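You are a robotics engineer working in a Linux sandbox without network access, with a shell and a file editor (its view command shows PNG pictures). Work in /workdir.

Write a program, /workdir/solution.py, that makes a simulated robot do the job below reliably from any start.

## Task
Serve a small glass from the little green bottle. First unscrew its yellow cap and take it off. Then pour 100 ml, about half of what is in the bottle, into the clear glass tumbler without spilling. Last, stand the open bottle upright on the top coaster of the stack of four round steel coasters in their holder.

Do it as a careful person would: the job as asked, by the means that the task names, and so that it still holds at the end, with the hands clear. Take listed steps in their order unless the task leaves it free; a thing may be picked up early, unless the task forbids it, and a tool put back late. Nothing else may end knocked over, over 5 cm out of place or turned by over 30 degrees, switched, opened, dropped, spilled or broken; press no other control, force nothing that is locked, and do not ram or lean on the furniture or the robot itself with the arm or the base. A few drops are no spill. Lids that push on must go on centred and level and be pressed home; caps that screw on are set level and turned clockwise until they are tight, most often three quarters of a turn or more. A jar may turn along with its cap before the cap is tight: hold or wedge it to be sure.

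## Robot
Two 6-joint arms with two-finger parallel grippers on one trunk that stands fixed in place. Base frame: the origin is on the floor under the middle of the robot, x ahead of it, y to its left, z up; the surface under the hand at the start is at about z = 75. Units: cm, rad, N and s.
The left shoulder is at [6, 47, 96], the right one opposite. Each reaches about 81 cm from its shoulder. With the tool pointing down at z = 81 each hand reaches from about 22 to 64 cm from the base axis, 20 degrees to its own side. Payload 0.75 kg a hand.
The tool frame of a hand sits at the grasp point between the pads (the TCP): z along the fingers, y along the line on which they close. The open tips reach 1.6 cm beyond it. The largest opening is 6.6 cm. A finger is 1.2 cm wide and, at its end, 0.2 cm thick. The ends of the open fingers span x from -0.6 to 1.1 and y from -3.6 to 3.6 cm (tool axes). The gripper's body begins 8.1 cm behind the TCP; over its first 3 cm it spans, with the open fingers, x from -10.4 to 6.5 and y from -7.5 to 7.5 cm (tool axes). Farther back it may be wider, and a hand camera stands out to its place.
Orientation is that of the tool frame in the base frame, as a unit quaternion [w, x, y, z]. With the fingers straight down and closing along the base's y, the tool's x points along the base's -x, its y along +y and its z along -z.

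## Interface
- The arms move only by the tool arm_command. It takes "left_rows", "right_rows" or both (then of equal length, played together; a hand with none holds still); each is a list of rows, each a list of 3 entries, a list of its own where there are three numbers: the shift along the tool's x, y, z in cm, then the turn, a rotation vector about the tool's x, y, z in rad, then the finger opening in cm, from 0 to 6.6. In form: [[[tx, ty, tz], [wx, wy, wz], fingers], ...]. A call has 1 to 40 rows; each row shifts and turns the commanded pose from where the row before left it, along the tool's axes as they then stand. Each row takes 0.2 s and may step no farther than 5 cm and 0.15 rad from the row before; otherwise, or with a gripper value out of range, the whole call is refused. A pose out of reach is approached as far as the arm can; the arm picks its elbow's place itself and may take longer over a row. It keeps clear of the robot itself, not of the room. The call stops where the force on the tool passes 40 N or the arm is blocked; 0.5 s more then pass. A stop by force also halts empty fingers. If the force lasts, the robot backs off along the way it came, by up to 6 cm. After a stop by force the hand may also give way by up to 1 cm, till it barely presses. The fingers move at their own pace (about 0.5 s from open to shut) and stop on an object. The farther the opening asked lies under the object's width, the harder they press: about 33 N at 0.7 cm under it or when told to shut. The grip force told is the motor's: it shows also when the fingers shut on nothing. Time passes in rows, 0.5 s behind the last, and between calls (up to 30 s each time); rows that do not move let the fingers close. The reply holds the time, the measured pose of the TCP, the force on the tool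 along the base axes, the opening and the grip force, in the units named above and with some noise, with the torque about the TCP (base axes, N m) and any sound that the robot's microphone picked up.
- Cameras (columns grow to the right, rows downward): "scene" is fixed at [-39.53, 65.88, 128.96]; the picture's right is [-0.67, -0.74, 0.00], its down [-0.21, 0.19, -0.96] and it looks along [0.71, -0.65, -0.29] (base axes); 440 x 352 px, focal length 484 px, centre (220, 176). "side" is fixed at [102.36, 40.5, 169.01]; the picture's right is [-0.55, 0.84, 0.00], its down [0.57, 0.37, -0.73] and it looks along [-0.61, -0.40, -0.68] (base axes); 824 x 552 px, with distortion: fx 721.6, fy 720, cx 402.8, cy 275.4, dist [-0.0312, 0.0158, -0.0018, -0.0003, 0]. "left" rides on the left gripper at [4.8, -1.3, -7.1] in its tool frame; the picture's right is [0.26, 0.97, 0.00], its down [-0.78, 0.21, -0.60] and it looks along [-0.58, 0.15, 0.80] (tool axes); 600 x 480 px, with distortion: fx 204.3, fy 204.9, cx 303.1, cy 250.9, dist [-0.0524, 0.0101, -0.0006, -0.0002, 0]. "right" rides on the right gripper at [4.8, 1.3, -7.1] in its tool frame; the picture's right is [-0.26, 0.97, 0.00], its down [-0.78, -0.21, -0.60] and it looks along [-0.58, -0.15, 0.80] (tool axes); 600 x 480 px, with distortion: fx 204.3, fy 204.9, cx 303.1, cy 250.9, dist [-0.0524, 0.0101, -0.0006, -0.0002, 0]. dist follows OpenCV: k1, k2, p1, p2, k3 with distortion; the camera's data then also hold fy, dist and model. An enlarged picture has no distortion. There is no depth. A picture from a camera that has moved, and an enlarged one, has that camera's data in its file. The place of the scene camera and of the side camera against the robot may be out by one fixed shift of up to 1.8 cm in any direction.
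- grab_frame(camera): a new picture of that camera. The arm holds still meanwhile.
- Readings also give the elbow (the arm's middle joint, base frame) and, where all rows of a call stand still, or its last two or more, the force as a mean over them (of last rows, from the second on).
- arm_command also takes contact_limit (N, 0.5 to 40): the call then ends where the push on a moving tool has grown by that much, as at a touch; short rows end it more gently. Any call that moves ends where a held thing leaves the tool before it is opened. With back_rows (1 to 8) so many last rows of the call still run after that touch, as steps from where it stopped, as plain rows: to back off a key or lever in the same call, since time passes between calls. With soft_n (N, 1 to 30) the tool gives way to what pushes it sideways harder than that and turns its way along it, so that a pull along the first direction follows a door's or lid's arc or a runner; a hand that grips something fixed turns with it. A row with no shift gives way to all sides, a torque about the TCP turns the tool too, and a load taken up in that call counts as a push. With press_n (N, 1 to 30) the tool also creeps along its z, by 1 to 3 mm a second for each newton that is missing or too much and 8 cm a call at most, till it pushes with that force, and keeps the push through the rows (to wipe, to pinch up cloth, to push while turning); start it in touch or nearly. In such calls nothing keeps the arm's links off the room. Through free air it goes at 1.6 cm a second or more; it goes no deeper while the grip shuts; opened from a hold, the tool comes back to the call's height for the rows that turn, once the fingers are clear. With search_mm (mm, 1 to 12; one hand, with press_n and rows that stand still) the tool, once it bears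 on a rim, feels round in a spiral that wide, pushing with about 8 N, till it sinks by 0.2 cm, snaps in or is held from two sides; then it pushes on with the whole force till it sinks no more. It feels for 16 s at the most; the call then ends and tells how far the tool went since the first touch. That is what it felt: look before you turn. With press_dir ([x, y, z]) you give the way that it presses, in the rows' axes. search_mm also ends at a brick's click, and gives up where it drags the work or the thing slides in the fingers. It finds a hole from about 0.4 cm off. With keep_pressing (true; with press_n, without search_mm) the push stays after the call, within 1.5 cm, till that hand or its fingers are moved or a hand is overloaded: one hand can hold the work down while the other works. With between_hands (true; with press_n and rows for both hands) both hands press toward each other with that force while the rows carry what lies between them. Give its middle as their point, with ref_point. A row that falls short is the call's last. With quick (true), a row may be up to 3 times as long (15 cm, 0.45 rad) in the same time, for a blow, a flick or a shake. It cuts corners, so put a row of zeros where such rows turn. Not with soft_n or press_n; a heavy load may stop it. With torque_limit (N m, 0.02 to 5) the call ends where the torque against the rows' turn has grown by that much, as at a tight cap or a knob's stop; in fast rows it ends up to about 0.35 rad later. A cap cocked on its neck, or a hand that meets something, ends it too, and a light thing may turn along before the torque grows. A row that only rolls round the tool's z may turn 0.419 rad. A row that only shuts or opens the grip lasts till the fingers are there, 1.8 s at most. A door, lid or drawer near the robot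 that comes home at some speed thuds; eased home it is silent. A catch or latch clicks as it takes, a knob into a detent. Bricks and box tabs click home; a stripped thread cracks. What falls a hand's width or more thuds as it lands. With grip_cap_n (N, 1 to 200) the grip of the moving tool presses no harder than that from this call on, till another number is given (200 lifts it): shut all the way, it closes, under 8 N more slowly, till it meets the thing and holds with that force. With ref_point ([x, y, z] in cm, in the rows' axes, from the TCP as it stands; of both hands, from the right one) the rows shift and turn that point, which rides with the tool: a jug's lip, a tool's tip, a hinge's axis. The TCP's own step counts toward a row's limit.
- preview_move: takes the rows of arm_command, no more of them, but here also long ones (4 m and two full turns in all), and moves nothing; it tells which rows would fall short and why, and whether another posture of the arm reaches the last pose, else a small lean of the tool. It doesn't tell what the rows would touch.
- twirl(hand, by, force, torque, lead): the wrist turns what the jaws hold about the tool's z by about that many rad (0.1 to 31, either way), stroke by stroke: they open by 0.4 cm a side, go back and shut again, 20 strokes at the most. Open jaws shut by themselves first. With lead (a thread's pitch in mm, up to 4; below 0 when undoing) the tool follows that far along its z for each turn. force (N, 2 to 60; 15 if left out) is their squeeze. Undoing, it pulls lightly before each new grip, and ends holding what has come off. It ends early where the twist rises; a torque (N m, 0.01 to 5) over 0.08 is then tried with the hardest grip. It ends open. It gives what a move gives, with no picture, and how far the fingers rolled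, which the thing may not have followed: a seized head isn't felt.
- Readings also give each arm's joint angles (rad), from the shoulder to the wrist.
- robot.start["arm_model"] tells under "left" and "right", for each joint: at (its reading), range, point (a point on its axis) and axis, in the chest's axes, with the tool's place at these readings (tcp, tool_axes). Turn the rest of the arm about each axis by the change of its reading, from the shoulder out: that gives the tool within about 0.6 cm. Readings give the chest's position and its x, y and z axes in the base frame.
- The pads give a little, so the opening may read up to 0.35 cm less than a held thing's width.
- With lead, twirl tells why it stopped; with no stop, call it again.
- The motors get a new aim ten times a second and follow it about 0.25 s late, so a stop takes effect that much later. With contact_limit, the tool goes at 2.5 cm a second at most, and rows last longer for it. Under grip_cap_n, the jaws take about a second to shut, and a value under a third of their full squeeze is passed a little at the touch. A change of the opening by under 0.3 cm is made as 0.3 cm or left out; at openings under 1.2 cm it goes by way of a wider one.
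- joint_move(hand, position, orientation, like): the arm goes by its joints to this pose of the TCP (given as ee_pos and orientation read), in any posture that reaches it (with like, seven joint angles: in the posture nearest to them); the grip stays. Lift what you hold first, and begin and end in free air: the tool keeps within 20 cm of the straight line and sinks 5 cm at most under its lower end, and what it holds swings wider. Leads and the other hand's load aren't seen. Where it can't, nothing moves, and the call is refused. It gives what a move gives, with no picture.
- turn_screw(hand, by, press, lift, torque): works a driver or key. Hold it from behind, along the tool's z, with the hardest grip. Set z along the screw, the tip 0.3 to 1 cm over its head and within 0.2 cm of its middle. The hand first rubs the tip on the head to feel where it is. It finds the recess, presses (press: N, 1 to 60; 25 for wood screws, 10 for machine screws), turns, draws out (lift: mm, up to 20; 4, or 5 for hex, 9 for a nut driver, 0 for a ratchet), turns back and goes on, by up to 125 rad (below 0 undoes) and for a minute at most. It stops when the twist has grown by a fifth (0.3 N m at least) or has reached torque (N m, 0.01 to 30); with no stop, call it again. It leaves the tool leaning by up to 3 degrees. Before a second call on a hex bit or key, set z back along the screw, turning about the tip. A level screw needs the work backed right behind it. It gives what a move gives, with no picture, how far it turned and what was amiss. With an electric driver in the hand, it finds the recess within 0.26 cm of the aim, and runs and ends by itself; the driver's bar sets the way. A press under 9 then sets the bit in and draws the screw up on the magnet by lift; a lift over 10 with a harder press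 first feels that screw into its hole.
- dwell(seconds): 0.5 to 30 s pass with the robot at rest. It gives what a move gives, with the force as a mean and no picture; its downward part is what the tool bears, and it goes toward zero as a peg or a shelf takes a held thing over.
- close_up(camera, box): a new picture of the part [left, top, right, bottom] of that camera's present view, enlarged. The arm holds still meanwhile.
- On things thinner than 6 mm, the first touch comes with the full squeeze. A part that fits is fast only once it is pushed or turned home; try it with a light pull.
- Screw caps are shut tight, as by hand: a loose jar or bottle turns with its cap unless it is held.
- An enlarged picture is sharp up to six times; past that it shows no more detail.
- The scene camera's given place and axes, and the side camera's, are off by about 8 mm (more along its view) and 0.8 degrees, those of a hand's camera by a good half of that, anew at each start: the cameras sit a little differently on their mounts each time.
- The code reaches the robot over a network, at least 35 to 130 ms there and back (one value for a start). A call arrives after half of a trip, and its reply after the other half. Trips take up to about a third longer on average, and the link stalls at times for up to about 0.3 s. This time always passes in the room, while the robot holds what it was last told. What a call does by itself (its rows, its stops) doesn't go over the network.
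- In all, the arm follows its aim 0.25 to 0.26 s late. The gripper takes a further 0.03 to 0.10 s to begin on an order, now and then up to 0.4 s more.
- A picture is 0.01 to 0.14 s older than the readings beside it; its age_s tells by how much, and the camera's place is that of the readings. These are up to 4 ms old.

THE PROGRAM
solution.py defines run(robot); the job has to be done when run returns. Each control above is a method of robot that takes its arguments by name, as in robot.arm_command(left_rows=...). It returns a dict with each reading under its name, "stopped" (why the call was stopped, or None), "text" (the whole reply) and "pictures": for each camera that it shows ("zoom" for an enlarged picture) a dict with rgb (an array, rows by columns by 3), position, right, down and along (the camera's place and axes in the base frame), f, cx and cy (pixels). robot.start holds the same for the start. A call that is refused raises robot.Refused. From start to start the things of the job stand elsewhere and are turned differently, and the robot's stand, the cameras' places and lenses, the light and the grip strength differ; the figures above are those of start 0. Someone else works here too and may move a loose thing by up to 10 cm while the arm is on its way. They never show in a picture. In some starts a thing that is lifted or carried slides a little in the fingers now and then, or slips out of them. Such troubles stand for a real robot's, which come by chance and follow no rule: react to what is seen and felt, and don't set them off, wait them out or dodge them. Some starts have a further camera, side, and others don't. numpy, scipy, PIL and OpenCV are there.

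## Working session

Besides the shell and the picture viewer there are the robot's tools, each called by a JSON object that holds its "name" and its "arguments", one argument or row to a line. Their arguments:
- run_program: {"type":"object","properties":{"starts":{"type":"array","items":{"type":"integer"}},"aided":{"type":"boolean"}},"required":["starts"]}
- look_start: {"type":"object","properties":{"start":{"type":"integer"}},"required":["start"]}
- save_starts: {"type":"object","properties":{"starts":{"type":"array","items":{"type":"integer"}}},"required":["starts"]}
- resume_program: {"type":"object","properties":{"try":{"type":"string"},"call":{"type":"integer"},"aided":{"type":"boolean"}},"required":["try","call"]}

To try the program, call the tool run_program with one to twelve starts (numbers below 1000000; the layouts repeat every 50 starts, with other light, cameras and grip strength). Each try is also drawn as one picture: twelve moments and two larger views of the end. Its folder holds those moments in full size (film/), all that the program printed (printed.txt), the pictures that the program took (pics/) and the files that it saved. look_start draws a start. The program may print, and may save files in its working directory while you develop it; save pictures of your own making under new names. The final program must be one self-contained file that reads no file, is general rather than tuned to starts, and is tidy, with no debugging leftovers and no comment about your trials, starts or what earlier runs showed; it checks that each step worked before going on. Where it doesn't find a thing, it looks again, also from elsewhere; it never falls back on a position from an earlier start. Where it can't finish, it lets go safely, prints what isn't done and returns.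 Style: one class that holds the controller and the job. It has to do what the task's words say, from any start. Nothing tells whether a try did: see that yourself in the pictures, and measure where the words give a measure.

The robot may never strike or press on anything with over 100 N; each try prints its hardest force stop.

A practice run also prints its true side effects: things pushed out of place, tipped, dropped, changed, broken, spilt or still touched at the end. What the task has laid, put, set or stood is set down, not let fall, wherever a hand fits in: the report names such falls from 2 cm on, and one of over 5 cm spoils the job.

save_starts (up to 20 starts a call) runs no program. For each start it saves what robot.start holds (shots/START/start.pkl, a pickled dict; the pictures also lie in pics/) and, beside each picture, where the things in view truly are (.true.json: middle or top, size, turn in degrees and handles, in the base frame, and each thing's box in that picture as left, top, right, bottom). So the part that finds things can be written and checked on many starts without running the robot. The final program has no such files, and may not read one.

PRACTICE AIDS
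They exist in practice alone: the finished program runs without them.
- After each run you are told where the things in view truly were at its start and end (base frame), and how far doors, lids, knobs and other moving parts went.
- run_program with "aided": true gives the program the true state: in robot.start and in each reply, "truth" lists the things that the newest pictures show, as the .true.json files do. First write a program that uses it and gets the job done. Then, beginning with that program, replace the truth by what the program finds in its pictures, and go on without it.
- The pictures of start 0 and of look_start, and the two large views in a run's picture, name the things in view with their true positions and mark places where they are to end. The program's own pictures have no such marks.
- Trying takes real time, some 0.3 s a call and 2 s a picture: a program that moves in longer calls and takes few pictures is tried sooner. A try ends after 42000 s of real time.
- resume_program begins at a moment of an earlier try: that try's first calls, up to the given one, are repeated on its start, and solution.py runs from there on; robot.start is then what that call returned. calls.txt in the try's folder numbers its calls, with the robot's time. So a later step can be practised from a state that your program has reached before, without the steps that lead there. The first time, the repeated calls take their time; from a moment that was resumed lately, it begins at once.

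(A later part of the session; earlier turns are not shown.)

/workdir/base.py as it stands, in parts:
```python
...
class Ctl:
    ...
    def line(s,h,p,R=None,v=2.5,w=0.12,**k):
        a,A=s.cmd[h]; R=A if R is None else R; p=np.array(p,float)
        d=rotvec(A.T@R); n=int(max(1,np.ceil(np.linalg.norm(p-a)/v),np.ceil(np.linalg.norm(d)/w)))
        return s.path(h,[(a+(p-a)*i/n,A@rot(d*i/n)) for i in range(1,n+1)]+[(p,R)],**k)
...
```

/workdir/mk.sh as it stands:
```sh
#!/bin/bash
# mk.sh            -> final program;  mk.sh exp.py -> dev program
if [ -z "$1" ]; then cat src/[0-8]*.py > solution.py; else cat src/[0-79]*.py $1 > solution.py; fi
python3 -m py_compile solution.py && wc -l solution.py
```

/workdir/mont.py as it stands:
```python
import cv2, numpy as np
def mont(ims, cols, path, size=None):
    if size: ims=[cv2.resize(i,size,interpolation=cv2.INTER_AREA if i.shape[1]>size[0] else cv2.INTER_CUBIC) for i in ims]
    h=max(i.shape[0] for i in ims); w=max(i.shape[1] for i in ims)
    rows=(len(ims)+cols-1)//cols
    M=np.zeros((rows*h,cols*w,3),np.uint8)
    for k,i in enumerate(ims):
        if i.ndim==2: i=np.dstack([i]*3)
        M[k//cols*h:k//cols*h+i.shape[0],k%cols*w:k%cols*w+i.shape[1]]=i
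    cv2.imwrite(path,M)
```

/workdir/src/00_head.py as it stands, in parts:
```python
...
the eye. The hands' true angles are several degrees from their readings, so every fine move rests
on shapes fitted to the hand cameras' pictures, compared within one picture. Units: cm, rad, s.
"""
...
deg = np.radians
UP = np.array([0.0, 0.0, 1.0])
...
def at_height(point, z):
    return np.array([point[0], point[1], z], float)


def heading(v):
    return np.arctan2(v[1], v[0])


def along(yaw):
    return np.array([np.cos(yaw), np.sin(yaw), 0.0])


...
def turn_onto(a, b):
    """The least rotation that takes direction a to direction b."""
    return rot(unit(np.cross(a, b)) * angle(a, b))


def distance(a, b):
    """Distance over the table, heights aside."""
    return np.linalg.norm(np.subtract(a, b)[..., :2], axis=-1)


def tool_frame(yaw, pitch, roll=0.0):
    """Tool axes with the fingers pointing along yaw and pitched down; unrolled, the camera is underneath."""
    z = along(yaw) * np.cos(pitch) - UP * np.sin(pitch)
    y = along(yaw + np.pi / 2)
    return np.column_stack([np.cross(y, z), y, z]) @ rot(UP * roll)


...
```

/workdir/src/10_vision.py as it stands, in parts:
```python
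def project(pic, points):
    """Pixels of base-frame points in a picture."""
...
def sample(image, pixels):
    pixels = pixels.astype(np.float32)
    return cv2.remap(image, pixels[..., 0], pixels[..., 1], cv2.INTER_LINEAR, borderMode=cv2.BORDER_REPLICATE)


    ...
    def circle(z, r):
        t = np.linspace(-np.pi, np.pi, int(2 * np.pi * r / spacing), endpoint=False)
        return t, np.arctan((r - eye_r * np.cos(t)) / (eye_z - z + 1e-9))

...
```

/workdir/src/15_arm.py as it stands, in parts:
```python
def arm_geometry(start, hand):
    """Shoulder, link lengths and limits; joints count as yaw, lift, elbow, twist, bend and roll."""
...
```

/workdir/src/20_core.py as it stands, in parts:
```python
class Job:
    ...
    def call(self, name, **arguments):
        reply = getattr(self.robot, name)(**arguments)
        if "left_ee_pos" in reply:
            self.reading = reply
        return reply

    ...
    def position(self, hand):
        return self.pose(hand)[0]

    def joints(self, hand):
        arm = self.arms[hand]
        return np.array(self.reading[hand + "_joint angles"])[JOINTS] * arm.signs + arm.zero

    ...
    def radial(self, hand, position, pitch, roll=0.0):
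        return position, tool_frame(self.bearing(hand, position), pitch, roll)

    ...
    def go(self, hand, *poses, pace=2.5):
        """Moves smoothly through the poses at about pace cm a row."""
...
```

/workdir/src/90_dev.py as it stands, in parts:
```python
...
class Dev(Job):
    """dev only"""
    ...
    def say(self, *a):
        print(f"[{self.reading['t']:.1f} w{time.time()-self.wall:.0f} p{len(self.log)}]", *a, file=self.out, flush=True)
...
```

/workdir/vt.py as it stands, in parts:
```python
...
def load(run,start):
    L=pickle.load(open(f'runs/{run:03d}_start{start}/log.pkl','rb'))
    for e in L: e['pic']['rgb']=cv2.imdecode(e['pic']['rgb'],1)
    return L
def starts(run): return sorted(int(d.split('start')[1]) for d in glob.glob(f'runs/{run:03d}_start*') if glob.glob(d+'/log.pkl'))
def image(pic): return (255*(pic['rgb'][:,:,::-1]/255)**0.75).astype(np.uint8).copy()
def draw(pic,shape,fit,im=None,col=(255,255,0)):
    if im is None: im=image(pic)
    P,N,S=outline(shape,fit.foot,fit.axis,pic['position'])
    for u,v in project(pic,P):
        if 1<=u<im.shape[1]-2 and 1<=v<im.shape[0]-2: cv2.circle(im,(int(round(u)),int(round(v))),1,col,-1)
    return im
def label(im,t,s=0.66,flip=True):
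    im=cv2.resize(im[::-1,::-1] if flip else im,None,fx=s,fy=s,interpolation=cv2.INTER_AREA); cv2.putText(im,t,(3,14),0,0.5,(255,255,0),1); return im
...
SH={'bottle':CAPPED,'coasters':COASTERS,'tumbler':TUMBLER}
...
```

```bash
cd /workdir; head -22 runs/011_start25/notes.txt | cut -c1-200; cat > pics.py <<'E'
from vt import *
ims=[]
for spec in sys.argv[1].split(';'):
    run,st,idx=spec.split(' ',2); L=load(int(run),int(st))
    for j in eval(idx):
        if j>=len(L): continue
        e=L[j]; im=image(e['pic'])
        if len(sys.argv)>4:
            for n,f in e.get('fits',[]): draw(e['pic'],SH[n],f,im)
        ims.append(label(im,f"s{st} {j} {e['hand'][0]} {e['tag']} t{e['t']}",float(sys.argv[3]) if len(sys.argv)>3 else 0.66))
mont(ims,int(sys.argv[2]) if len(sys.argv)>2 else 4,'v/h.png')
E
python3 pics.py "11 0 [10,12,13,15,16,17,19,21];11 25 [16,17,19,21]" 4 0.66 fit
```

```text
[0.0 w1 p1] left [ 0.36 -0.28  0.18] 0.71
[0.0 w2 p2] right [-0.05 -0.06  0.98] 0.79
[3.0 w11 p6]  see l bottle q0.71 e[-0.83  0.67 -0.02] a3.0 [np.float64(0.71), np.float64(0.68)]
[3.0 w13 p6]  see l coasters q0.82 e[-0.42  0.22 -1.25] a3.2 [np.float64(0.77), np.float64(0.44)]
[3.0 w16 p6]  see l tumbler q0.54 e[-0.31 -0.43  0.14] a3.4 [np.float64(0.48)]
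[14.4 w33 p10]  see r bottle q0.61 e[ 0.66 -0.95  0.36] a1.7 [np.float64(0.6), np.float64(0.59), np.float64(0.45), np.float64(0.4)]
[14.4 w36 p10]  see r coasters q0.62 e[ 1.98 -0.9   0.07] a1.6 [np.float64(0.61), np.float64(0.58)]
[14.4 w38 p10]  see r tumbler q0.62 e[ 0.15 -1.84  0.05] a1.7 [np.float64(0.59)]
[14.4 w38 p10] survey bottle [-0.08 -0.14] coasters [ 0.78 -0.34] tumbler [-0.08 -1.14]
[25.4 w51 p11]  see l bottle q0.68 e[-0.14  0.62 -0.32] a2.8 []
[25.4 w53 p12]  see l tumbler q0.50 e[ 0.27 -0.15  0.19] a3.0 []
[25.4 w54 p13]  see l coasters []
[25.4 w54 p13]  side grip 3.0 turn 0
[30.5 w60 p14]  see l bottle q0.62 e[ 0.47  0.53 -0.66] a3.4 []
[32.3 w63 p15]  see l bottle q0.65 e[ 0.58  0.41 -0.87] a3.1 []
[33.8 w66 p16]  see l bottle q0.62 e[ 0.64  0.36 -0.72] a3.2 [np.float64(0.39), np.float64(0.38)]
[37.2 w70 p16]  fingers left 4.0 5.04 at [43.08 -6.42 81.71] moved [-0.05 -0.08  0.02] B[42.3, -6.4, 82.4] tilt 0 lid [42.3, -6.4, 89.4]
[37.2 w70 p16] TAKE_BOTTLE  L [43.08 -6.42 81.71] [-9.3, 9.4, 6.8] R [ 27.7  -20.16 108.08] B[42.3, -6.4, 82.4] tilt 0
[37.2 w70 p16] STAND_AT  L [43.08 -6.42 81.71] [-9.3, 9.4, 6.8] R [ 27.7  -20.16 108.08] B[42.3, -6.4, 82.4] tilt 0
[44.9 w85 p17]  see r bottle q0.63 e[-0.09  0.08 -0.03] a1.4 [np.float64(0.42)]
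[47.5 w92 p18]  see r bottle q0.60 e[ 0.06 -0.01  0.1 ] a0.7 []
[51.3 w100 p18]  fingers right 2.8 3.92 at [42.47 -6.47 90.21] moved [-0.07  0.06 -0.04] B[42.4, -6.5, 82.4] tilt 0 lid [42.4, -6.5, 89.4]
```

View /workdir/v/h.png

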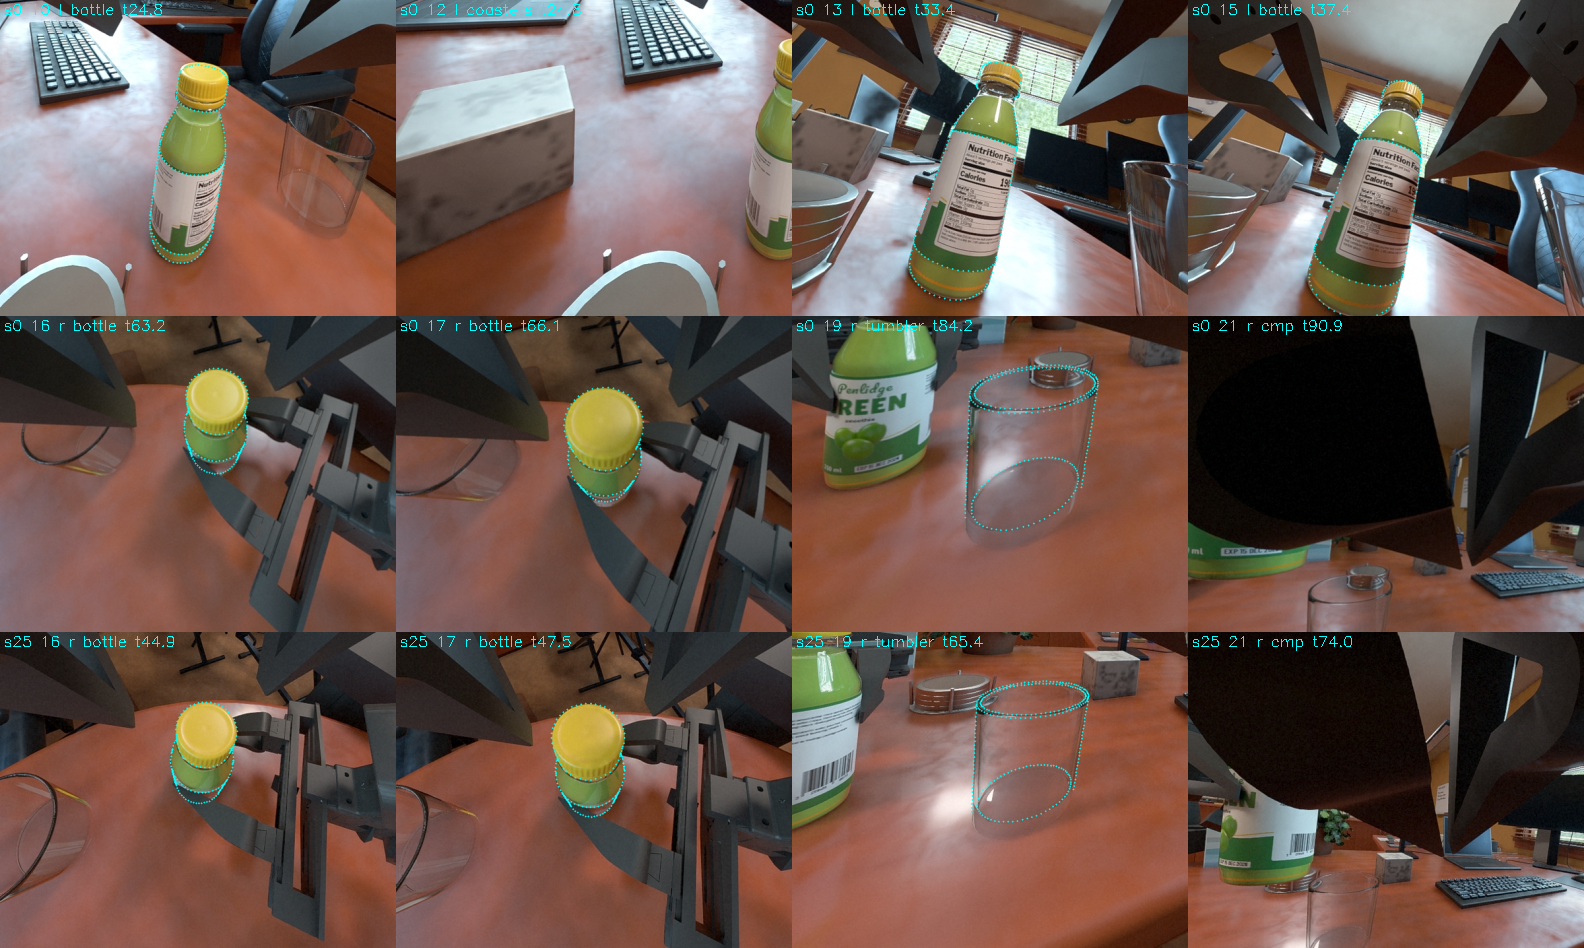

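```bash
cd /workdir; cat > t_g.py <<'E'
from vt import *
ims={'c':[],'o':[]}
for st in starts(10):
    L=load(10,st)
    for j in (12,20,22,1,11):
        if j<len(L): ims['o' if j in(1,11) else 'c'].append(L[j]['pic']['rgb'].astype(np.float32))
out=[]
for k in 'co':
    A=np.array(ims[k]); g=np.log(A+10); 
    out.append((255*(np.percentile(A,70,axis=0)[:,:,::-1]/255)**0.6).astype(np.uint8)[::-1,::-1].copy())
for im in out:
    for x in range(0,600,50):
        for y in range(0,480,50): cv2.circle(im,(x,y),2,(0,255,255),-1)
mont(out,2,'v/h.png')
E
python3 t_g.py
```

```text
(no output)
```

View /workdir/v/h.png

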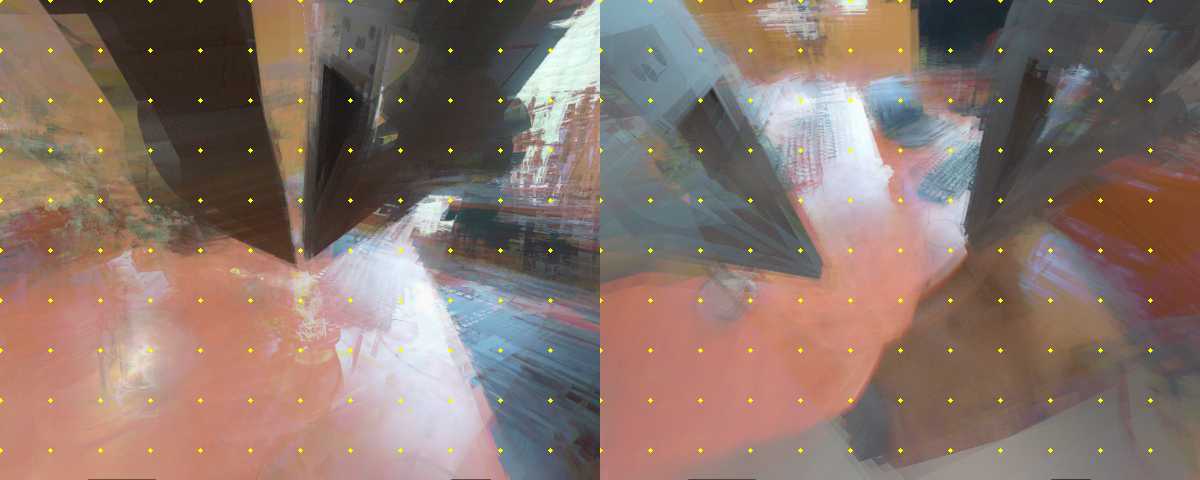

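```bash
cd /workdir; cat > t_g.py <<'E'
from vt import *
e=load(10,2)[11]; pos,ax=e['pose']['right']; p=e['pic']
lens=dict(p,position=np.array([4.8,1.3,-7.1]),**{k:ax.T@p[k] for k in('right','down','along')})
M={}
for k,polys in dict(c=[[(70,0),(130,170),(150,220),(295,272),(320,262),(440,195),(520,170),(530,100),(600,30),(600,0)]],o=[[(0,0),(95,30),(165,150),(228,275),(0,270)],[(400,0),(362,250),(380,262),(600,140),(600,0)]]).items():
    m=np.full((480,600),255,np.uint8); m[[0,-1]]=0; m[:,[0,-1]]=0
    for P in polys: cv2.fillPoly(m,[np.array(P)],0)
    m=m[::-1,::-1].copy(); M[k]=cv2.distanceTransform(m,cv2.DIST_L2,3)-cv2.distanceTransform(255-m,cv2.DIST_L2,3)
def body(foot,axis,prof): 
    B=turn_onto(UP,axis); return np.array([foot+B@(r*along(t)+z*UP) for z,r in prof for t in np.arange(0,6.28,0.8)])
BP=[(0,2.5),(4,2.8),(8.4,2.8),(14.8,1.7)]
def scene(name,yaw):
    if name=='coasters': return np.vstack([body(0*UP,UP,[(0,4.6),(3,4)]),body(UP*7,UP,BP),body(UP*3,UP,BP)])
    d=along(yaw+np.pi/2); P=[body(0*UP,UP,[(0,3.6),(9.1,4)])]
    for t,h in((42,7.5),(60,3.8),(82,3.8)):
        a=UP*np.cos(deg(t))+d*np.sin(deg(t)); P.append(body((9.1+h)*UP-7.5*d-7.6*a,a,BP))
    return np.vstack(P)
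for name,az,el in(('tumbler',275,25),('tumbler',260,25),('tumbler',290,25),('coasters',240,35),('coasters',240,28)):
  P=np.vstack([scene(name,deg(y)) for y in(-42,-62)])
  for dist in(27,32):
    back=along(deg(az))*np.cos(deg(el))+UP*np.sin(deg(el)); eye=7*UP+dist*back
    for k in 'co':
        best=[]
        for dy,pt,ro in product(range(-40,41,4),range(-10,50,3),range(-30,31,10)):
            R=tool_frame(heading(-back)+deg(dy),deg(pt),deg(ro)); px=project(lens,lens['position']+(P-eye)@R)
            m=sample(M[k],px[None])[0]-np.maximum(0,np.maximum(-px,px-[599,479])).max(1); best.append((round(float(m.min())),dy,pt,ro))
        print(name,az,el,dist,k,max(best),max(b for b in best if b[3]==0))
E
python3 t_g.py
```

```text
tumbler 275 25 27 c (-9, 40, 44, -30) (-21, 40, 23, 0)
tumbler 275 25 27 o (26, 24, 23, 20) (23, 20, 26, 0)
tumbler 275 25 32 c (15, 40, 44, -30) (6, 40, 23, 0)
tumbler 275 25 32 o (41, 20, 23, 20) (37, 16, 26, 0)
tumbler 260 25 27 c (-7, 40, 44, -30) (-21, 40, 23, 0)
tumbler 260 25 27 o (24, 20, 29, 10) (24, 16, 29, 0)
tumbler 260 25 32 c (18, 40, 44, -30) (6, 40, 23, 0)
tumbler 260 25 32 o (39, 20, 23, 20) (33, 16, 29, 0)
tumbler 290 25 27 c (-3, 4, 38, 30) (-10, -4, 26, 0)
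tumbler 290 25 27 o (29, 24, 20, 20) (24, 20, 26, 0)
tumbler 290 25 32 c (18, 0, 38, 30) (10, -4, 26, 0)
tumbler 290 25 32 o (43, 20, 23, 10) (39, 16, 26, 0)
coasters 240 35 27 c (20, -8, 44, 30) (-5, -24, 44, 0)
coasters 240 35 27 o (45, 12, 47, 10) (41, 8, 41, 0)
coasters 240 35 32 c (34, -8, 44, 30) (18, -28, 47, 0)
coasters 240 35 32 o (48, 16, 47, 20) (48, 8, 41, 0)
coasters 240 28 27 c (26, -20, 47, 20) (11, -36, 47, 0)
coasters 240 28 27 o (45, 16, 44, 20) (43, 8, 44, 0)
coasters 240 28 32 c (39, -16, 47, 30) (31, -36, 47, 0)
coasters 240 28 32 o (49, 4, 35, -10) (47, 8, 35, 0)
```

```bash
cd /workdir; cat > t_g2.py <<'E'
from vt import *
L=load(10,2); ims=[]
S=pickle.load(open('shots/2/start.pkl','rb'))
for p,fl in ((L[12]['pic'],1),({k:np.asarray(v) for k,v in S['pictures']['right'].items()},1),({k:np.asarray(v) for k,v in S['pictures']['scene'].items()},0)):
    im=image(p); s=1.05 if fl else 1.43; im=cv2.resize(im,None,fx=s,fy=s); H,W=im.shape[:2]
    if fl: im=im[::-1,::-1].copy()
    def px(P):
        q=project(p,P)*s; return (np.array([W,H])-1-q if fl else q).astype(int)
    for x in (50,70,90):
        for y in (-30,-50,-70):
            a,b=px(np.array([[x,y,75.],[x,y,105.]]))
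            if (np.array([x,y,90.])-p['position'])@p['along']>10: cv2.line(im,tuple(a),tuple(b),(0,255,255),1); cv2.putText(im,f"{x},{y}",tuple(a),0,0.4,(0,255,0),1)
    ims.append(im[:500,:628])
mont(ims,3,'v/h.png')
import importlib
exec(open('src/15_arm.py').read()); a=arm_geometry(S,'right'); print(a.low,a.high,a.lengths,a.shoulder)
E
python3 t_g2.py
```

```text
[-3.05 -1.62  0.3  -3.05 -1.83 -3.05] [3.05 1.42 2.91 3.05 2.2  3.05] [30.59 30.   19.97] [  6.   -46.99  96.01]
```

View /workdir/v/h.png

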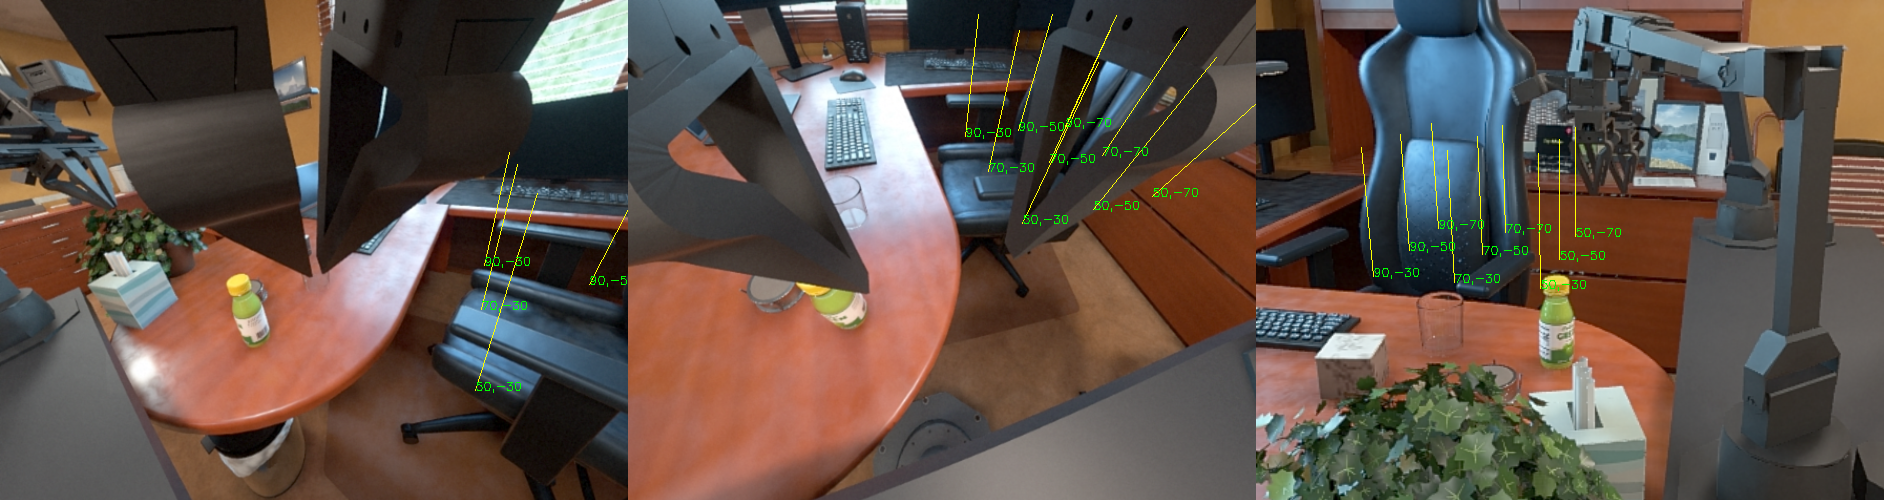

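```bash
cd /workdir; cat > exp3.py <<'E'
def run(robot):
    c=Dev(robot); S=c.arms['left'].shoulder; d=along(deg(-46))
    P=lambda r,z=96: c.radial('left',at_height(S+r*d,z),deg(12))
    stops=[0]; call=c.call
    def counted(name,**k):
        r=call(name,**k); stops[0]+=bool(r.get('stopped')); return r
    c.call=counted
    def show(): 
        s=f"{distance(c.position('left'),S):.1f}/e{c.joints('left')[2]:.2f}:{np.dot(c.reading['left_force'],d):.0f}{'!'*stops[0]}"; stops[0]=0; return s
    c.go('right',c.radial('right',np.array([30,-35,108.]),deg(80)),pace=4)
    c.go('left',P(55,100),P(66),pace=4); o=[]
    try:
        for r in (70,72,74,75,76,77,78,77,76,74,70): c.go('left',P(r),pace=1.5); o.append(show())
        for r,pace in ((74,2),(66,2),(76,2),(66,2),(77,2),(66,2),(77,0.6)): c.go('left',P(r),pace=pace); o.append(f'p{pace} '+show())
        for z in (88,96): c.go('left',P(77,z),pace=1.5); o.append(f'z{z} '+show())
    except RuntimeError as e: o.append(str(e))
    c.say(*o)
E
./mk.sh exp3.py
```

```text
872 solution.py
```

{"name": "run_program", "arguments": {
  "starts": [25,12,1,20,23,3]
}}

```text
start 25: the program ran to its end; ended at 50 s after 22 calls; force stops 0; side effects: none; picture: runs/012_start25/film.png
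truly, at the start (base frame, cm): smoothie bottle middle [42.2, -6.5, 82.4], turned -54.0 degrees; tumbler middle [57.4, -10.9, 79.6], turned 151.0 degrees; steel coaster middle [46.0, 14.0, 77.7], turned -90.0 degrees; lid middle [42.2, -6.5, 89.4], turned -54.0 degrees; steel coaster middle [46.0, 14.0, 77.0], turned -90.0 degrees; steel coaster middle [46.0, 14.0, 76.3], turned -90.0 degrees; steel coaster middle [46.0, 14.0, 75.6], turned -90.0 degrees; coaster holder middle [46.0, 14.0, 76.8], turned -90.0 degrees; paper tissue middle [27.3, 37.5, 87.3], its own corners [[26.3, 39.9, 81.0], [28.1, 34.9, 81.0], [28.4, 34.6, 93.5], [26.4, 40.6, 93.5]], 5% lying open; tissue box middle [27.2, 37.5, 81.4], turned -70.0 degrees
truly, at the end (base frame, cm): smoothie bottle middle [42.2, -6.5, 82.4], turned -54.0 degrees; tumbler middle [57.4, -10.9, 79.6], turned 151.0 degrees; steel coaster middle [46.0, 14.0, 77.7], turned -90.0 degrees; lid middle [42.2, -6.5, 89.4], turned -54.0 degrees; near keyboard ctrl key middle [81.6, -4.7, 76.9], slid to -0.0 (shut 0.0, open 0.4); near keyboard caps key middle [82.0, -0.8, 77.0], slid to -0.0 (shut 0.0, open 0.4); near keyboard shift key middle [82.5, -2.7, 76.9], slid to -0.0 (shut 0.0, open 0.4); near keyboard tab key middle [81.7, 1.0, 77.0], slid to -0.0 (shut 0.0, open 0.4); near keyboard accent key middle [81.2, 2.9, 77.1], slid to -0.0 (shut 0.0, open 0.4); marble paperweight middle [68.8, 16.0, 78.6], turned -80.0 degrees; near keyboard fn key middle [83.9, -4.6, 76.9], slid to -0.0 (shut 0.0, open 0.4); steel coaster middle [46.0, 14.0, 77.0], turned -90.0 degrees; near keyboard escape key middle [81.2, 5.4, 77.2], slid to -0.0 (shut 0.0, open 0.4); steel coaster middle [46.0, 14.0, 76.3], turned -90.0 degrees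; near keyboard one key middle [83.1, 3.0, 77.1], slid to -0.0 (shut 0.0, open 0.4); near keyboard a key middle [84.6, -0.8, 77.0], slid to -0.0 (shut 0.0, open 0.4)
truly, parts that move: near keyboard accent key slides from 0 (shut) to 4 (open) mm: -0 at the start, -0 to -0 on the way, -0 at the end; near keyboard escape key slides from 0 (shut) to 4 (open) mm: -0 at the start, -0 to -0 on the way, -0 at the end; near keyboard tab key slides from 0 (shut) to 4 (open) mm: -0 at the start, -0 to -0 on the way, -0 at the end; near keyboard ctrl key slides from 0 (shut) to 4 (open) mm: -0 at the start, -0 to -0 on the way, -0 at the end; near keyboard caps key slides from 0 (shut) to 4 (open) mm: -0 at the start, -0 to -0 on the way, -0 at the end; near keyboard shift key slides from 0 (shut) to 4 (open) mm: -0 at the start, -0 to -0 on the way, -0 at the end; near keyboard one key slides from 0 (shut) to 4 (open) mm: -0 at the start, -0 to -0 on the way, -0 at the end; near keyboard fn key slides from 0 (shut) to 4 (open) mm: -0 at the start, -0 to -0 on the way, -0 at the end

start 12: the program ran to its end; ended at 50 s after 22 calls; force stops 0; side effects: none; picture: runs/012_start12/film.png
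truly, at the start (base frame, cm): smoothie bottle middle [46.2, 1.8, 82.4], turned -152.0 degrees; tumbler middle [59.7, -7.1, 79.6], turned 90.0 degrees; steel coaster middle [46.0, 14.0, 77.7], turned -90.0 degrees; lid middle [46.2, 1.8, 89.4], turned -152.0 degrees; paper tissue middle [27.3, 37.5, 87.3], its own corners [[26.3, 39.9, 81.0], [28.1, 34.9, 81.0], [28.4, 34.6, 93.5], [26.4, 40.6, 93.5]], 5% lying open; steel coaster middle [46.0, 14.0, 77.0], turned -90.0 degrees; steel coaster middle [46.0, 14.0, 76.3], turned -90.0 degrees; steel coaster middle [46.0, 14.0, 75.6], turned -90.0 degrees; coaster holder middle [46.0, 14.0, 76.8], turned -90.0 degrees; tissue box middle [27.2, 37.5, 81.4], turned -70.0 degrees; marble paperweight middle [63.5, 19.0, 78.6], turned -80.0 degrees; potted ivy middle [37.0, 58.2, 84.1], turned -90.0 degrees
truly, at the end (base frame, cm): smoothie bottle middle [46.2, 1.8, 82.4], turned -152.0 degrees; tumbler middle [59.7, -7.1, 79.6], turned 90.0 degrees; steel coaster middle [46.0, 14.0, 77.7], turned -90.0 degrees; lid middle [46.2, 1.8, 89.4], turned -152.0 degrees; near keyboard ctrl key middle [76.3, -1.7, 76.9], slid to -0.0 (shut 0.0, open 0.4); near keyboard shift key middle [77.2, 0.3, 76.9], slid to -0.0 (shut 0.0, open 0.4); near keyboard caps key middle [76.7, 2.2, 77.0], slid to -0.0 (shut 0.0, open 0.4); near keyboard fn key middle [78.6, -1.6, 76.9], slid to -0.0 (shut 0.0, open 0.4); near keyboard tab key middle [76.4, 4.0, 77.0], slid to -0.0 (shut 0.0, open 0.4); near keyboard accent key middle [75.9, 5.9, 77.1], slid to -0.0 (shut 0.0, open 0.4); near keyboard a key middle [79.3, 2.2, 77.0], slid to -0.0 (shut 0.0, open 0.4); near keyboard z key middle [80.3, 0.3, 76.9], slid to -0.0 (shut 0.0, open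 0.4); near keyboard alt key middle [81.0, -1.6, 76.9], slid to -0.0 (shut 0.0, open 0.4); near keyboard q key middle [78.8, 4.1, 77.0], slid to -0.0 (shut 0.0, open 0.4); near keyboard one key middle [77.8, 6.0, 77.1], slid to -0.0 (shut 0.0, open 0.4); near keyboard escape key middle [75.9, 8.4, 77.2], slid to -0.0 (shut 0.0, open 0.4)
truly, parts that move: near keyboard ctrl key slides from 0 (shut) to 4 (open) mm: -0 at the start, -0 to -0 on the way, -0 at the end; near keyboard accent key slides from 0 (shut) to 4 (open) mm: -0 at the start, -0 to -0 on the way, -0 at the end; near keyboard tab key slides from 0 (shut) to 4 (open) mm: -0 at the start, -0 to -0 on the way, -0 at the end; near keyboard caps key slides from 0 (shut) to 4 (open) mm: -0 at the start, -0 to -0 on the way, -0 at the end; near keyboard shift key slides from 0 (shut) to 4 (open) mm: -0 at the start, -0 to -0 on the way, -0 at the end; near keyboard escape key slides from 0 (shut) to 4 (open) mm: -0 at the start, -0 to -0 on the way, -0 at the end; near keyboard one key slides from 0 (shut) to 4 (open) mm: -0 at the start, -0 to -0 on the way, -0 at the end; near keyboard fn key slides from 0 (shut) to 4 (open) mm: -0 at the start, -0 to -0 on the way, -0 at the end

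start 1: the program ran to its end; ended at 50 s after 22 calls; force stops 0; side effects: none; picture: runs/012_start1/film.png
truly, at the start (base frame, cm): smoothie bottle middle [38.5, 0.8, 82.4], turned 38.0 degrees; tumbler middle [59.4, -6.1, 79.6], turned 12.0 degrees; steel coaster middle [46.0, 19.0, 77.7], turned -90.0 degrees; lid middle [38.5, 0.8, 89.4], turned 38.0 degrees; steel coaster middle [46.0, 19.0, 77.0], turned -90.0 degrees; steel coaster middle [46.0, 19.0, 76.3], turned -90.0 degrees; steel coaster middle [46.0, 19.0, 75.6], turned -90.0 degrees; coaster holder middle [46.0, 19.0, 76.8], turned -90.0 degrees; paper tissue middle [27.3, 42.5, 87.3], its own corners [[26.3, 44.9, 81.0], [28.1, 39.9, 81.0], [28.4, 39.6, 93.5], [26.4, 45.6, 93.5]], 5% lying open; marble paperweight middle [58.3, 21.0, 78.6], turned -80.0 degrees; tissue box middle [27.2, 42.5, 81.4], turned -70.0 degrees
truly, at the end (base frame, cm): smoothie bottle middle [38.5, 0.8, 82.4], turned 38.0 degrees; tumbler middle [59.4, -6.1, 79.6], turned 12.0 degrees; steel coaster middle [46.0, 19.0, 77.7], turned -90.0 degrees; near keyboard ctrl key middle [71.1, 0.3, 76.9], slid to -0.0 (shut 0.0, open 0.4); near keyboard shift key middle [72.0, 2.3, 76.9], slid to -0.0 (shut 0.0, open 0.4); near keyboard fn key middle [73.4, 0.4, 76.9], slid to -0.0 (shut 0.0, open 0.4); lid middle [38.5, 0.8, 89.4], turned 38.0 degrees; near keyboard caps key middle [71.5, 4.2, 77.0], slid to -0.0 (shut 0.0, open 0.4); near keyboard tab key middle [71.2, 6.0, 77.0], slid to -0.0 (shut 0.0, open 0.4); near keyboard alt key middle [75.8, 0.4, 76.9], slid to -0.0 (shut 0.0, open 0.4); near keyboard z key middle [75.1, 2.3, 76.9], slid to -0.0 (shut 0.0, open 0.4); near keyboard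 a key middle [74.1, 4.2, 77.0], slid to -0.0 (shut 0.0, open 0.4); near keyboard accent key middle [70.7, 7.9, 77.1], slid to -0.0 (shut 0.0, open 0.4); near keyboard q key middle [73.6, 6.1, 77.0], slid to -0.0 (shut 0.0, open 0.4); near keyboard x key middle [77.0, 2.3, 76.9], slid to -0.0 (shut 0.0, open 0.4); near keyboard s key middle [76.0, 4.2, 77.0], slid to -0.0 (shut 0.0, open 0.4)
truly, parts that move: near keyboard ctrl key slides from 0 (shut) to 4 (open) mm: -0 at the start, -0 to -0 on the way, -0 at the end; near keyboard caps key slides from 0 (shut) to 4 (open) mm: -0 at the start, -0 to -0 on the way, -0 at the end; near keyboard tab key slides from 0 (shut) to 4 (open) mm: -0 at the start, -0 to -0 on the way, -0 at the end; near keyboard shift key slides from 0 (shut) to 4 (open) mm: -0 at the start, -0 to -0 on the way, -0 at the end; near keyboard accent key slides from 0 (shut) to 4 (open) mm: -0 at the start, -0 to -0 on the way, -0 at the end; near keyboard escape key slides from 0 (shut) to 4 (open) mm: -0 at the start, -0 to -0 on the way, -0 at the end; near keyboard fn key slides from 0 (shut) to 4 (open) mm: -0 at the start, -0 to -0 on the way, -0 at the end; near keyboard a key slides from 0 (shut) to 4 (open) mm: -0 at the start, -0 to -0 on the way, -0 at the end

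start 20: the program ran to its end; ended at 50 s after 22 calls; force stops 0; side effects: none; picture: runs/012_start20/film.png
truly, at the start (base frame, cm): smoothie bottle middle [48.4, -6.5, 82.4], turned 168.0 degrees; tumbler middle [59.1, -6.1, 79.6], turned 42.0 degrees; steel coaster middle [46.0, 19.0, 77.7], turned -90.0 degrees; lid middle [48.4, -6.5, 89.4], turned 168.0 degrees; steel coaster middle [46.0, 19.0, 77.0], turned -90.0 degrees; steel coaster middle [46.0, 19.0, 76.3], turned -90.0 degrees; paper tissue middle [27.3, 42.5, 87.3], its own corners [[26.3, 44.9, 81.0], [28.1, 39.9, 81.0], [28.4, 39.6, 93.5], [26.4, 45.6, 93.5]], 5% lying open; steel coaster middle [46.0, 19.0, 75.6], turned -90.0 degrees; coaster holder middle [46.0, 19.0, 76.8], turned -90.0 degrees; tissue box middle [27.2, 42.5, 81.4], turned -70.0 degrees; marble paperweight middle [63.5, 12.7, 78.6], turned -80.0 degrees
truly, at the end (base frame, cm): smoothie bottle middle [48.4, -6.5, 82.4], turned 168.0 degrees; tumbler middle [59.1, -6.1, 79.6], turned 42.0 degrees; steel coaster middle [46.0, 19.0, 77.7], turned -90.0 degrees; lid middle [48.4, -6.5, 89.4], turned 168.0 degrees; near keyboard ctrl key middle [76.3, -8.0, 76.9], slid to -0.0 (shut 0.0, open 0.4); near keyboard caps key middle [76.7, -4.1, 77.0], slid to -0.0 (shut 0.0, open 0.4); near keyboard shift key middle [77.2, -6.0, 76.9], slid to -0.0 (shut 0.0, open 0.4); near keyboard tab key middle [76.4, -2.3, 77.0], slid to -0.0 (shut 0.0, open 0.4); near keyboard accent key middle [75.9, -0.4, 77.1], slid to -0.0 (shut 0.0, open 0.4); near keyboard escape key middle [75.9, 2.1, 77.2], slid to -0.0 (shut 0.0, open 0.4); near keyboard one key middle [77.8, -0.3, 77.1], slid to -0.0 (shut 0.0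, open 0.4); near keyboard q key middle [78.8, -2.2, 77.0], slid to -0.0 (shut 0.0, open 0.4); marble paperweight middle [63.5, 12.7, 78.6], turned -80.0 degrees; near keyboard function one key middle [78.1, 2.2, 77.2], slid to -0.0 (shut 0.0, open 0.4); near keyboard two key middle [79.7, -0.3, 77.1], slid to -0.0 (shut 0.0, open 0.4); near keyboard w key middle [80.7, -2.2, 77.0], slid to -0.0 (shut 0.0, open 0.4)
truly, parts that move: near keyboard accent key slides from 0 (shut) to 4 (open) mm: -0 at the start, -0 to -0 on the way, -0 at the end; near keyboard escape key slides from 0 (shut) to 4 (open) mm: -0 at the start, -0 to -0 on the way, -0 at the end; near keyboard tab key slides from 0 (shut) to 4 (open) mm: -0 at the start, -0 to -0 on the way, -0 at the end; near keyboard caps key slides from 0 (shut) to 4 (open) mm: -0 at the start, -0 to -0 on the way, -0 at the end; near keyboard ctrl key slides from 0 (shut) to 4 (open) mm: -0 at the start, -0 to -0 on the way, -0 at the end; near keyboard one key slides from 0 (shut) to 4 (open) mm: -0 at the start, -0 to -0 on the way, -0 at the end; near keyboard shift key slides from 0 (shut) to 4 (open) mm: -0 at the start, -0 to -0 on the way, -0 at the end; near keyboard function one key slides from 0 (shut) to 4 (open) mm: -0 at the start, -0 to -0 on the way, -0 at the end

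start 23: the program ran to its end; ended at 51 s after 22 calls; force stops 0; side effects: none; picture: runs/012_start23/film.png
truly, at the start (base frame, cm): smoothie bottle middle [33.4, -1.0, 82.4], turned -100.0 degrees; tumbler middle [50.4, -11.5, 79.6], turned -76.0 degrees; steel coaster middle [46.0, 14.0, 77.7], turned -90.0 degrees; lid middle [33.4, -1.0, 89.4], turned -100.0 degrees; paper tissue middle [27.3, 37.5, 87.3], its own corners [[26.3, 39.9, 81.0], [28.1, 34.9, 81.0], [28.4, 34.6, 93.5], [26.4, 40.6, 93.5]], 5% lying open; steel coaster middle [46.0, 14.0, 77.0], turned -90.0 degrees; steel coaster middle [46.0, 14.0, 76.3], turned -90.0 degrees; steel coaster middle [46.0, 14.0, 75.6], turned -90.0 degrees; coaster holder middle [46.0, 14.0, 76.8], turned -90.0 degrees; tissue box middle [27.2, 37.5, 81.4], turned -70.0 degrees; marble paperweight middle [58.8, 16.0, 78.6], turned -80.0 degrees; potted ivy middle [37.0, 58.2, 84.1], turned -90.0 degrees
truly, at the end (base frame, cm): smoothie bottle middle [33.4, -1.0, 82.4], turned -100.0 degrees; tumbler middle [50.4, -11.5, 79.6], turned -76.0 degrees; steel coaster middle [46.0, 14.0, 77.7], turned -90.0 degrees; near keyboard shift key middle [72.5, -2.7, 76.9], slid to -0.0 (shut 0.0, open 0.4); near keyboard caps key middle [72.0, -0.8, 77.0], slid to -0.0 (shut 0.0, open 0.4); near keyboard tab key middle [71.7, 1.0, 77.0], slid to -0.0 (shut 0.0, open 0.4); near keyboard accent key middle [71.2, 2.9, 77.1], slid to -0.0 (shut 0.0, open 0.4); near keyboard a key middle [74.6, -0.8, 77.0], slid to -0.0 (shut 0.0, open 0.4); near keyboard z key middle [75.6, -2.7, 76.9], slid to -0.0 (shut 0.0, open 0.4); near keyboard q key middle [74.1, 1.1, 77.0], slid to -0.0 (shut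 0.0, open 0.4); near keyboard one key middle [73.1, 3.0, 77.1], slid to -0.0 (shut 0.0, open 0.4); near keyboard escape key middle [71.2, 5.4, 77.2], slid to -0.0 (shut 0.0, open 0.4); near keyboard s key middle [76.5, -0.8, 77.0], slid to -0.0 (shut 0.0, open 0.4); near keyboard w key middle [76.0, 1.1, 77.0], slid to -0.0 (shut 0.0, open 0.4); near keyboard x key middle [77.5, -2.7, 76.9], slid to -0.0 (shut 0.0, open 0.4); near keyboard two key middle [75.0, 3.0, 77.1], slid to -0.0 (shut 0.0, open 0.4)
truly, parts that move: near keyboard accent key slides from 0 (shut) to 4 (open) mm: -0 at the start, -0 to -0 on the way, -0 at the end; near keyboard tab key slides from 0 (shut) to 4 (open) mm: -0 at the start, -0 to -0 on the way, -0 at the end; near keyboard escape key slides from 0 (shut) to 4 (open) mm: -0 at the start, -0 to -0 on the way, -0 at the end; near keyboard caps key slides from 0 (shut) to 4 (open) mm: -0 at the start, -0 to -0 on the way, -0 at the end; near keyboard ctrl key slides from 0 (shut) to 4 (open) mm: -0 at the start, -0 to -0 on the way, -0 at the end; near keyboard shift key slides from 0 (shut) to 4 (open) mm: -0 at the start, -0 to -0 on the way, -0 at the end; near keyboard one key slides from 0 (shut) to 4 (open) mm: -0 at the start, -0 to -0 on the way, -0 at the end; near keyboard fn key slides from 0 (shut) to 4 (open) mm: -0 at the start, -0 to -0 on the way, -0 at the end

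start 3: the program ran to its end; ended at 50 s after 22 calls; force stops 0; side effects: none; picture: runs/012_start3/film.png
truly, at the start (base frame, cm): smoothie bottle middle [35.4, -1.4, 82.4], turned 115.0 degrees; tumbler middle [55.5, -4.8, 79.6], turned 176.0 degrees; steel coaster middle [46.0, 14.0, 77.7], turned -90.0 degrees; lid middle [35.4, -1.4, 89.4], turned 115.0 degrees; paper tissue middle [27.3, 37.5, 87.3], its own corners [[26.3, 39.9, 81.0], [28.1, 34.9, 81.0], [28.5, 34.6, 93.5], [26.4, 40.6, 93.5]], 5% lying open; steel coaster middle [46.0, 14.0, 77.0], turned -90.0 degrees; steel coaster middle [46.0, 14.0, 76.3], turned -90.0 degrees; steel coaster middle [46.0, 14.0, 75.6], turned -90.0 degrees; coaster holder middle [46.0, 14.0, 76.8], turned -90.0 degrees; tissue box middle [27.2, 37.5, 81.4], turned -70.0 degrees; marble paperweight middle [63.5, 12.2, 78.6], turned -80.0 degrees; potted ivy middle [37.0, 58.2, 84.1], turned -90.0 degrees
truly, at the end (base frame, cm): smoothie bottle middle [35.4, -1.4, 82.4], turned 115.0 degrees; tumbler middle [55.5, -4.8, 79.6], turned 176.0 degrees; steel coaster middle [46.0, 14.0, 77.7], turned -90.0 degrees; lid middle [35.4, -1.4, 89.4], turned 115.0 degrees; near keyboard ctrl key middle [76.3, -8.5, 76.9], slid to -0.0 (shut 0.0, open 0.4); near keyboard caps key middle [76.7, -4.7, 77.0], slid to -0.0 (shut 0.0, open 0.4); near keyboard shift key middle [77.2, -6.6, 76.9], slid to -0.0 (shut 0.0, open 0.4); near keyboard tab key middle [76.4, -2.8, 77.0], slid to -0.0 (shut 0.0, open 0.4); near keyboard accent key middle [75.9, -0.9, 77.1], slid to -0.0 (shut 0.0, open 0.4); near keyboard fn key middle [78.6, -8.4, 76.9], slid to -0.0 (shut 0.0, open 0.4); near keyboard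 escape key middle [75.9, 1.6, 77.2], slid to -0.0 (shut 0.0, open 0.4); marble paperweight middle [63.5, 12.2, 78.6], turned -80.0 degrees; near keyboard one key middle [77.8, -0.8, 77.1], slid to -0.0 (shut 0.0, open 0.4); near keyboard a key middle [79.3, -4.6, 77.0], slid to -0.0 (shut 0.0, open 0.4); near keyboard q key middle [78.8, -2.7, 77.0], slid to -0.0 (shut 0.0, open 0.4); near keyboard z key middle [80.3, -6.5, 76.9], slid to -0.0 (shut 0.0, open 0.4)
truly, parts that move: near keyboard accent key slides from 0 (shut) to 4 (open) mm: -0 at the start, -0 to -0 on the way, -0 at the end; near keyboard escape key slides from 0 (shut) to 4 (open) mm: -0 at the start, -0 to -0 on the way, -0 at the end; near keyboard tab key slides from 0 (shut) to 4 (open) mm: -0 at the start, -0 to -0 on the way, -0 at the end; near keyboard caps key slides from 0 (shut) to 4 (open) mm: -0 at the start, -0 to -0 on the way, -0 at the end; near keyboard ctrl key slides from 0 (shut) to 4 (open) mm: -0 at the start, -0 to -0 on the way, -0 at the end; near keyboard shift key slides from 0 (shut) to 4 (open) mm: -0 at the start, -0 to -0 on the way, -0 at the end; near keyboard one key slides from 0 (shut) to 4 (open) mm: -0 at the start, -0 to -0 on the way, -0 at the end; near keyboard fn key slides from 0 (shut) to 4 (open) mm: -0 at the start, -0 to -0 on the way, -0 at the end
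```

```bash
cd /workdir; for s in 25 12 1 20 23 3; do cut -c1-600 runs/012_start$s/notes.txt; done; grep -h STOP runs/011_start25/notes.txt | cut -c1-900; tail -5 runs/011_start25/calls.txt | cut -c1-400
```

```text
[49.6 w62 p0] 70.2/e1.15:-22 72.0/e1.04:-23 74.0/e0.89:-26 75.0/e0.81:-26 76.0/e0.73:-30 77.0/e0.63:-32 78.0/e0.51:-35 77.1/e0.61:35 75.8/e0.74:31 74.0/e0.89:28 69.9/e1.17:23 p2 73.9/e0.90:-25 p2 66.1/e1.38:20 p2 76.0/e0.73:-30 p2 66.0/e1.38:20 p2 77.0/e0.62:-31 p2 65.8/e1.39:20 p0.6 77.0/e0.63:-33 z88 77.1/e0.62:-18 z96 76.9/e0.63:31
[50.0 w65 p0] 70.3/e1.15:-22 71.8/e1.05:-25 74.1/e0.89:-27 75.0/e0.81:-28 76.1/e0.73:-31 76.9/e0.64:-34 78.1/e0.50:-37 77.1/e0.62:38 75.9/e0.73:35 73.9/e0.90:29 69.9/e1.17:25 p2 74.0/e0.89:-27 p2 66.1/e1.38:21 p2 75.8/e0.74:-31 p2 66.3/e1.37:21 p2 76.9/e0.64:-33 p2 66.2/e1.38:21 p0.6 77.0/e0.63:-32 z88 77.1/e0.63:-26 z96 76.8/e0.64:25
[49.6 w59 p0] 70.1/e1.16:-22 72.0/e1.04:-25 74.1/e0.89:-26 75.0/e0.82:-28 75.9/e0.73:-29 77.0/e0.63:-33 78.0/e0.51:-37 77.0/e0.63:38 76.1/e0.72:34 73.9/e0.91:30 70.0/e1.16:25 p2 73.8/e0.91:-27 p2 66.3/e1.37:21 p2 75.9/e0.73:-30 p2 66.2/e1.38:20 p2 77.0/e0.62:-33 p2 65.7/e1.40:20 p0.6 76.9/e0.63:-32 z88 77.2/e0.62:2 z96 76.9/e0.64:33
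[49.8 w63 p0] 69.9/e1.17:-23 72.1/e1.03:-25 74.1/e0.89:-28 75.0/e0.81:-30 75.9/e0.74:-31 77.0/e0.63:-34 78.0/e0.51:-37 77.0/e0.63:37 76.0/e0.73:34 74.0/e0.90:30 69.9/e1.17:24 p2 73.9/e0.90:-29 p2 66.2/e1.37:22 p2 75.9/e0.74:-32 p2 66.0/e1.38:21 p2 77.0/e0.63:-33 p2 66.0/e1.38:22 p0.6 77.0/e0.63:-34 z88 77.5/e0.60:-13 z96 76.8/e0.64:34
[50.6 w62 p0] 70.0/e1.16:-20 71.9/e1.04:-23 74.0/e0.89:-25 75.0/e0.82:-27 76.1/e0.72:-29 77.0/e0.63:-30 78.1/e0.51:-34 77.0/e0.63:36 75.9/e0.73:32 74.1/e0.89:29 69.9/e1.17:24 p2 73.9/e0.90:-25 p2 66.1/e1.38:21 p2 76.0/e0.73:-28 p2 65.9/e1.39:19 p2 77.1/e0.62:-30 p2 65.8/e1.40:20 p0.6 77.1/e0.62:-31 z88 76.9/e0.64:-14 z96 77.1/e0.62:-3
[49.9 w59 p0] 70.0/e1.16:-21 72.0/e1.04:-23 74.0/e0.89:-26 74.9/e0.82:-28 76.0/e0.73:-31 77.0/e0.63:-33 78.1/e0.51:-36 77.1/e0.62:37 76.0/e0.73:34 73.9/e0.90:29 69.9/e1.17:24 p2 74.0/e0.90:-26 p2 66.2/e1.38:20 p2 75.8/e0.74:-30 p2 66.2/e1.37:21 p2 76.9/e0.64:-33 p2 66.2/e1.38:21 p0.6 76.9/e0.64:-33 z88 77.2/e0.62:-30 z96 77.0/e0.63:30
[73.2 w146 p20] STOP arm_command stopped in row 16 (left hand): the force on the tool passed its limit at 40 N (the readings are from after the stop); the commanded pose is now the measured one t: 73.2 left_ee_pos: [52.52, -16.14, 95.68] left_orientation: [0.567, 0.365, 0.687, -0.271] left_force: [5.1, -6.6, -1.6] left_moment: [-0.43, -0.22, 0.01] left_gripper_width: 5.04 left_grip_force: 33 [5.1, -6.6, -1.6] [3.1, 1.2, 0.4]
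40 69.1 s arm_command
41 73.2 s arm_command
42 74.0 s arm_command
43 74.1 s close_up
44 74.3 s close_up
```

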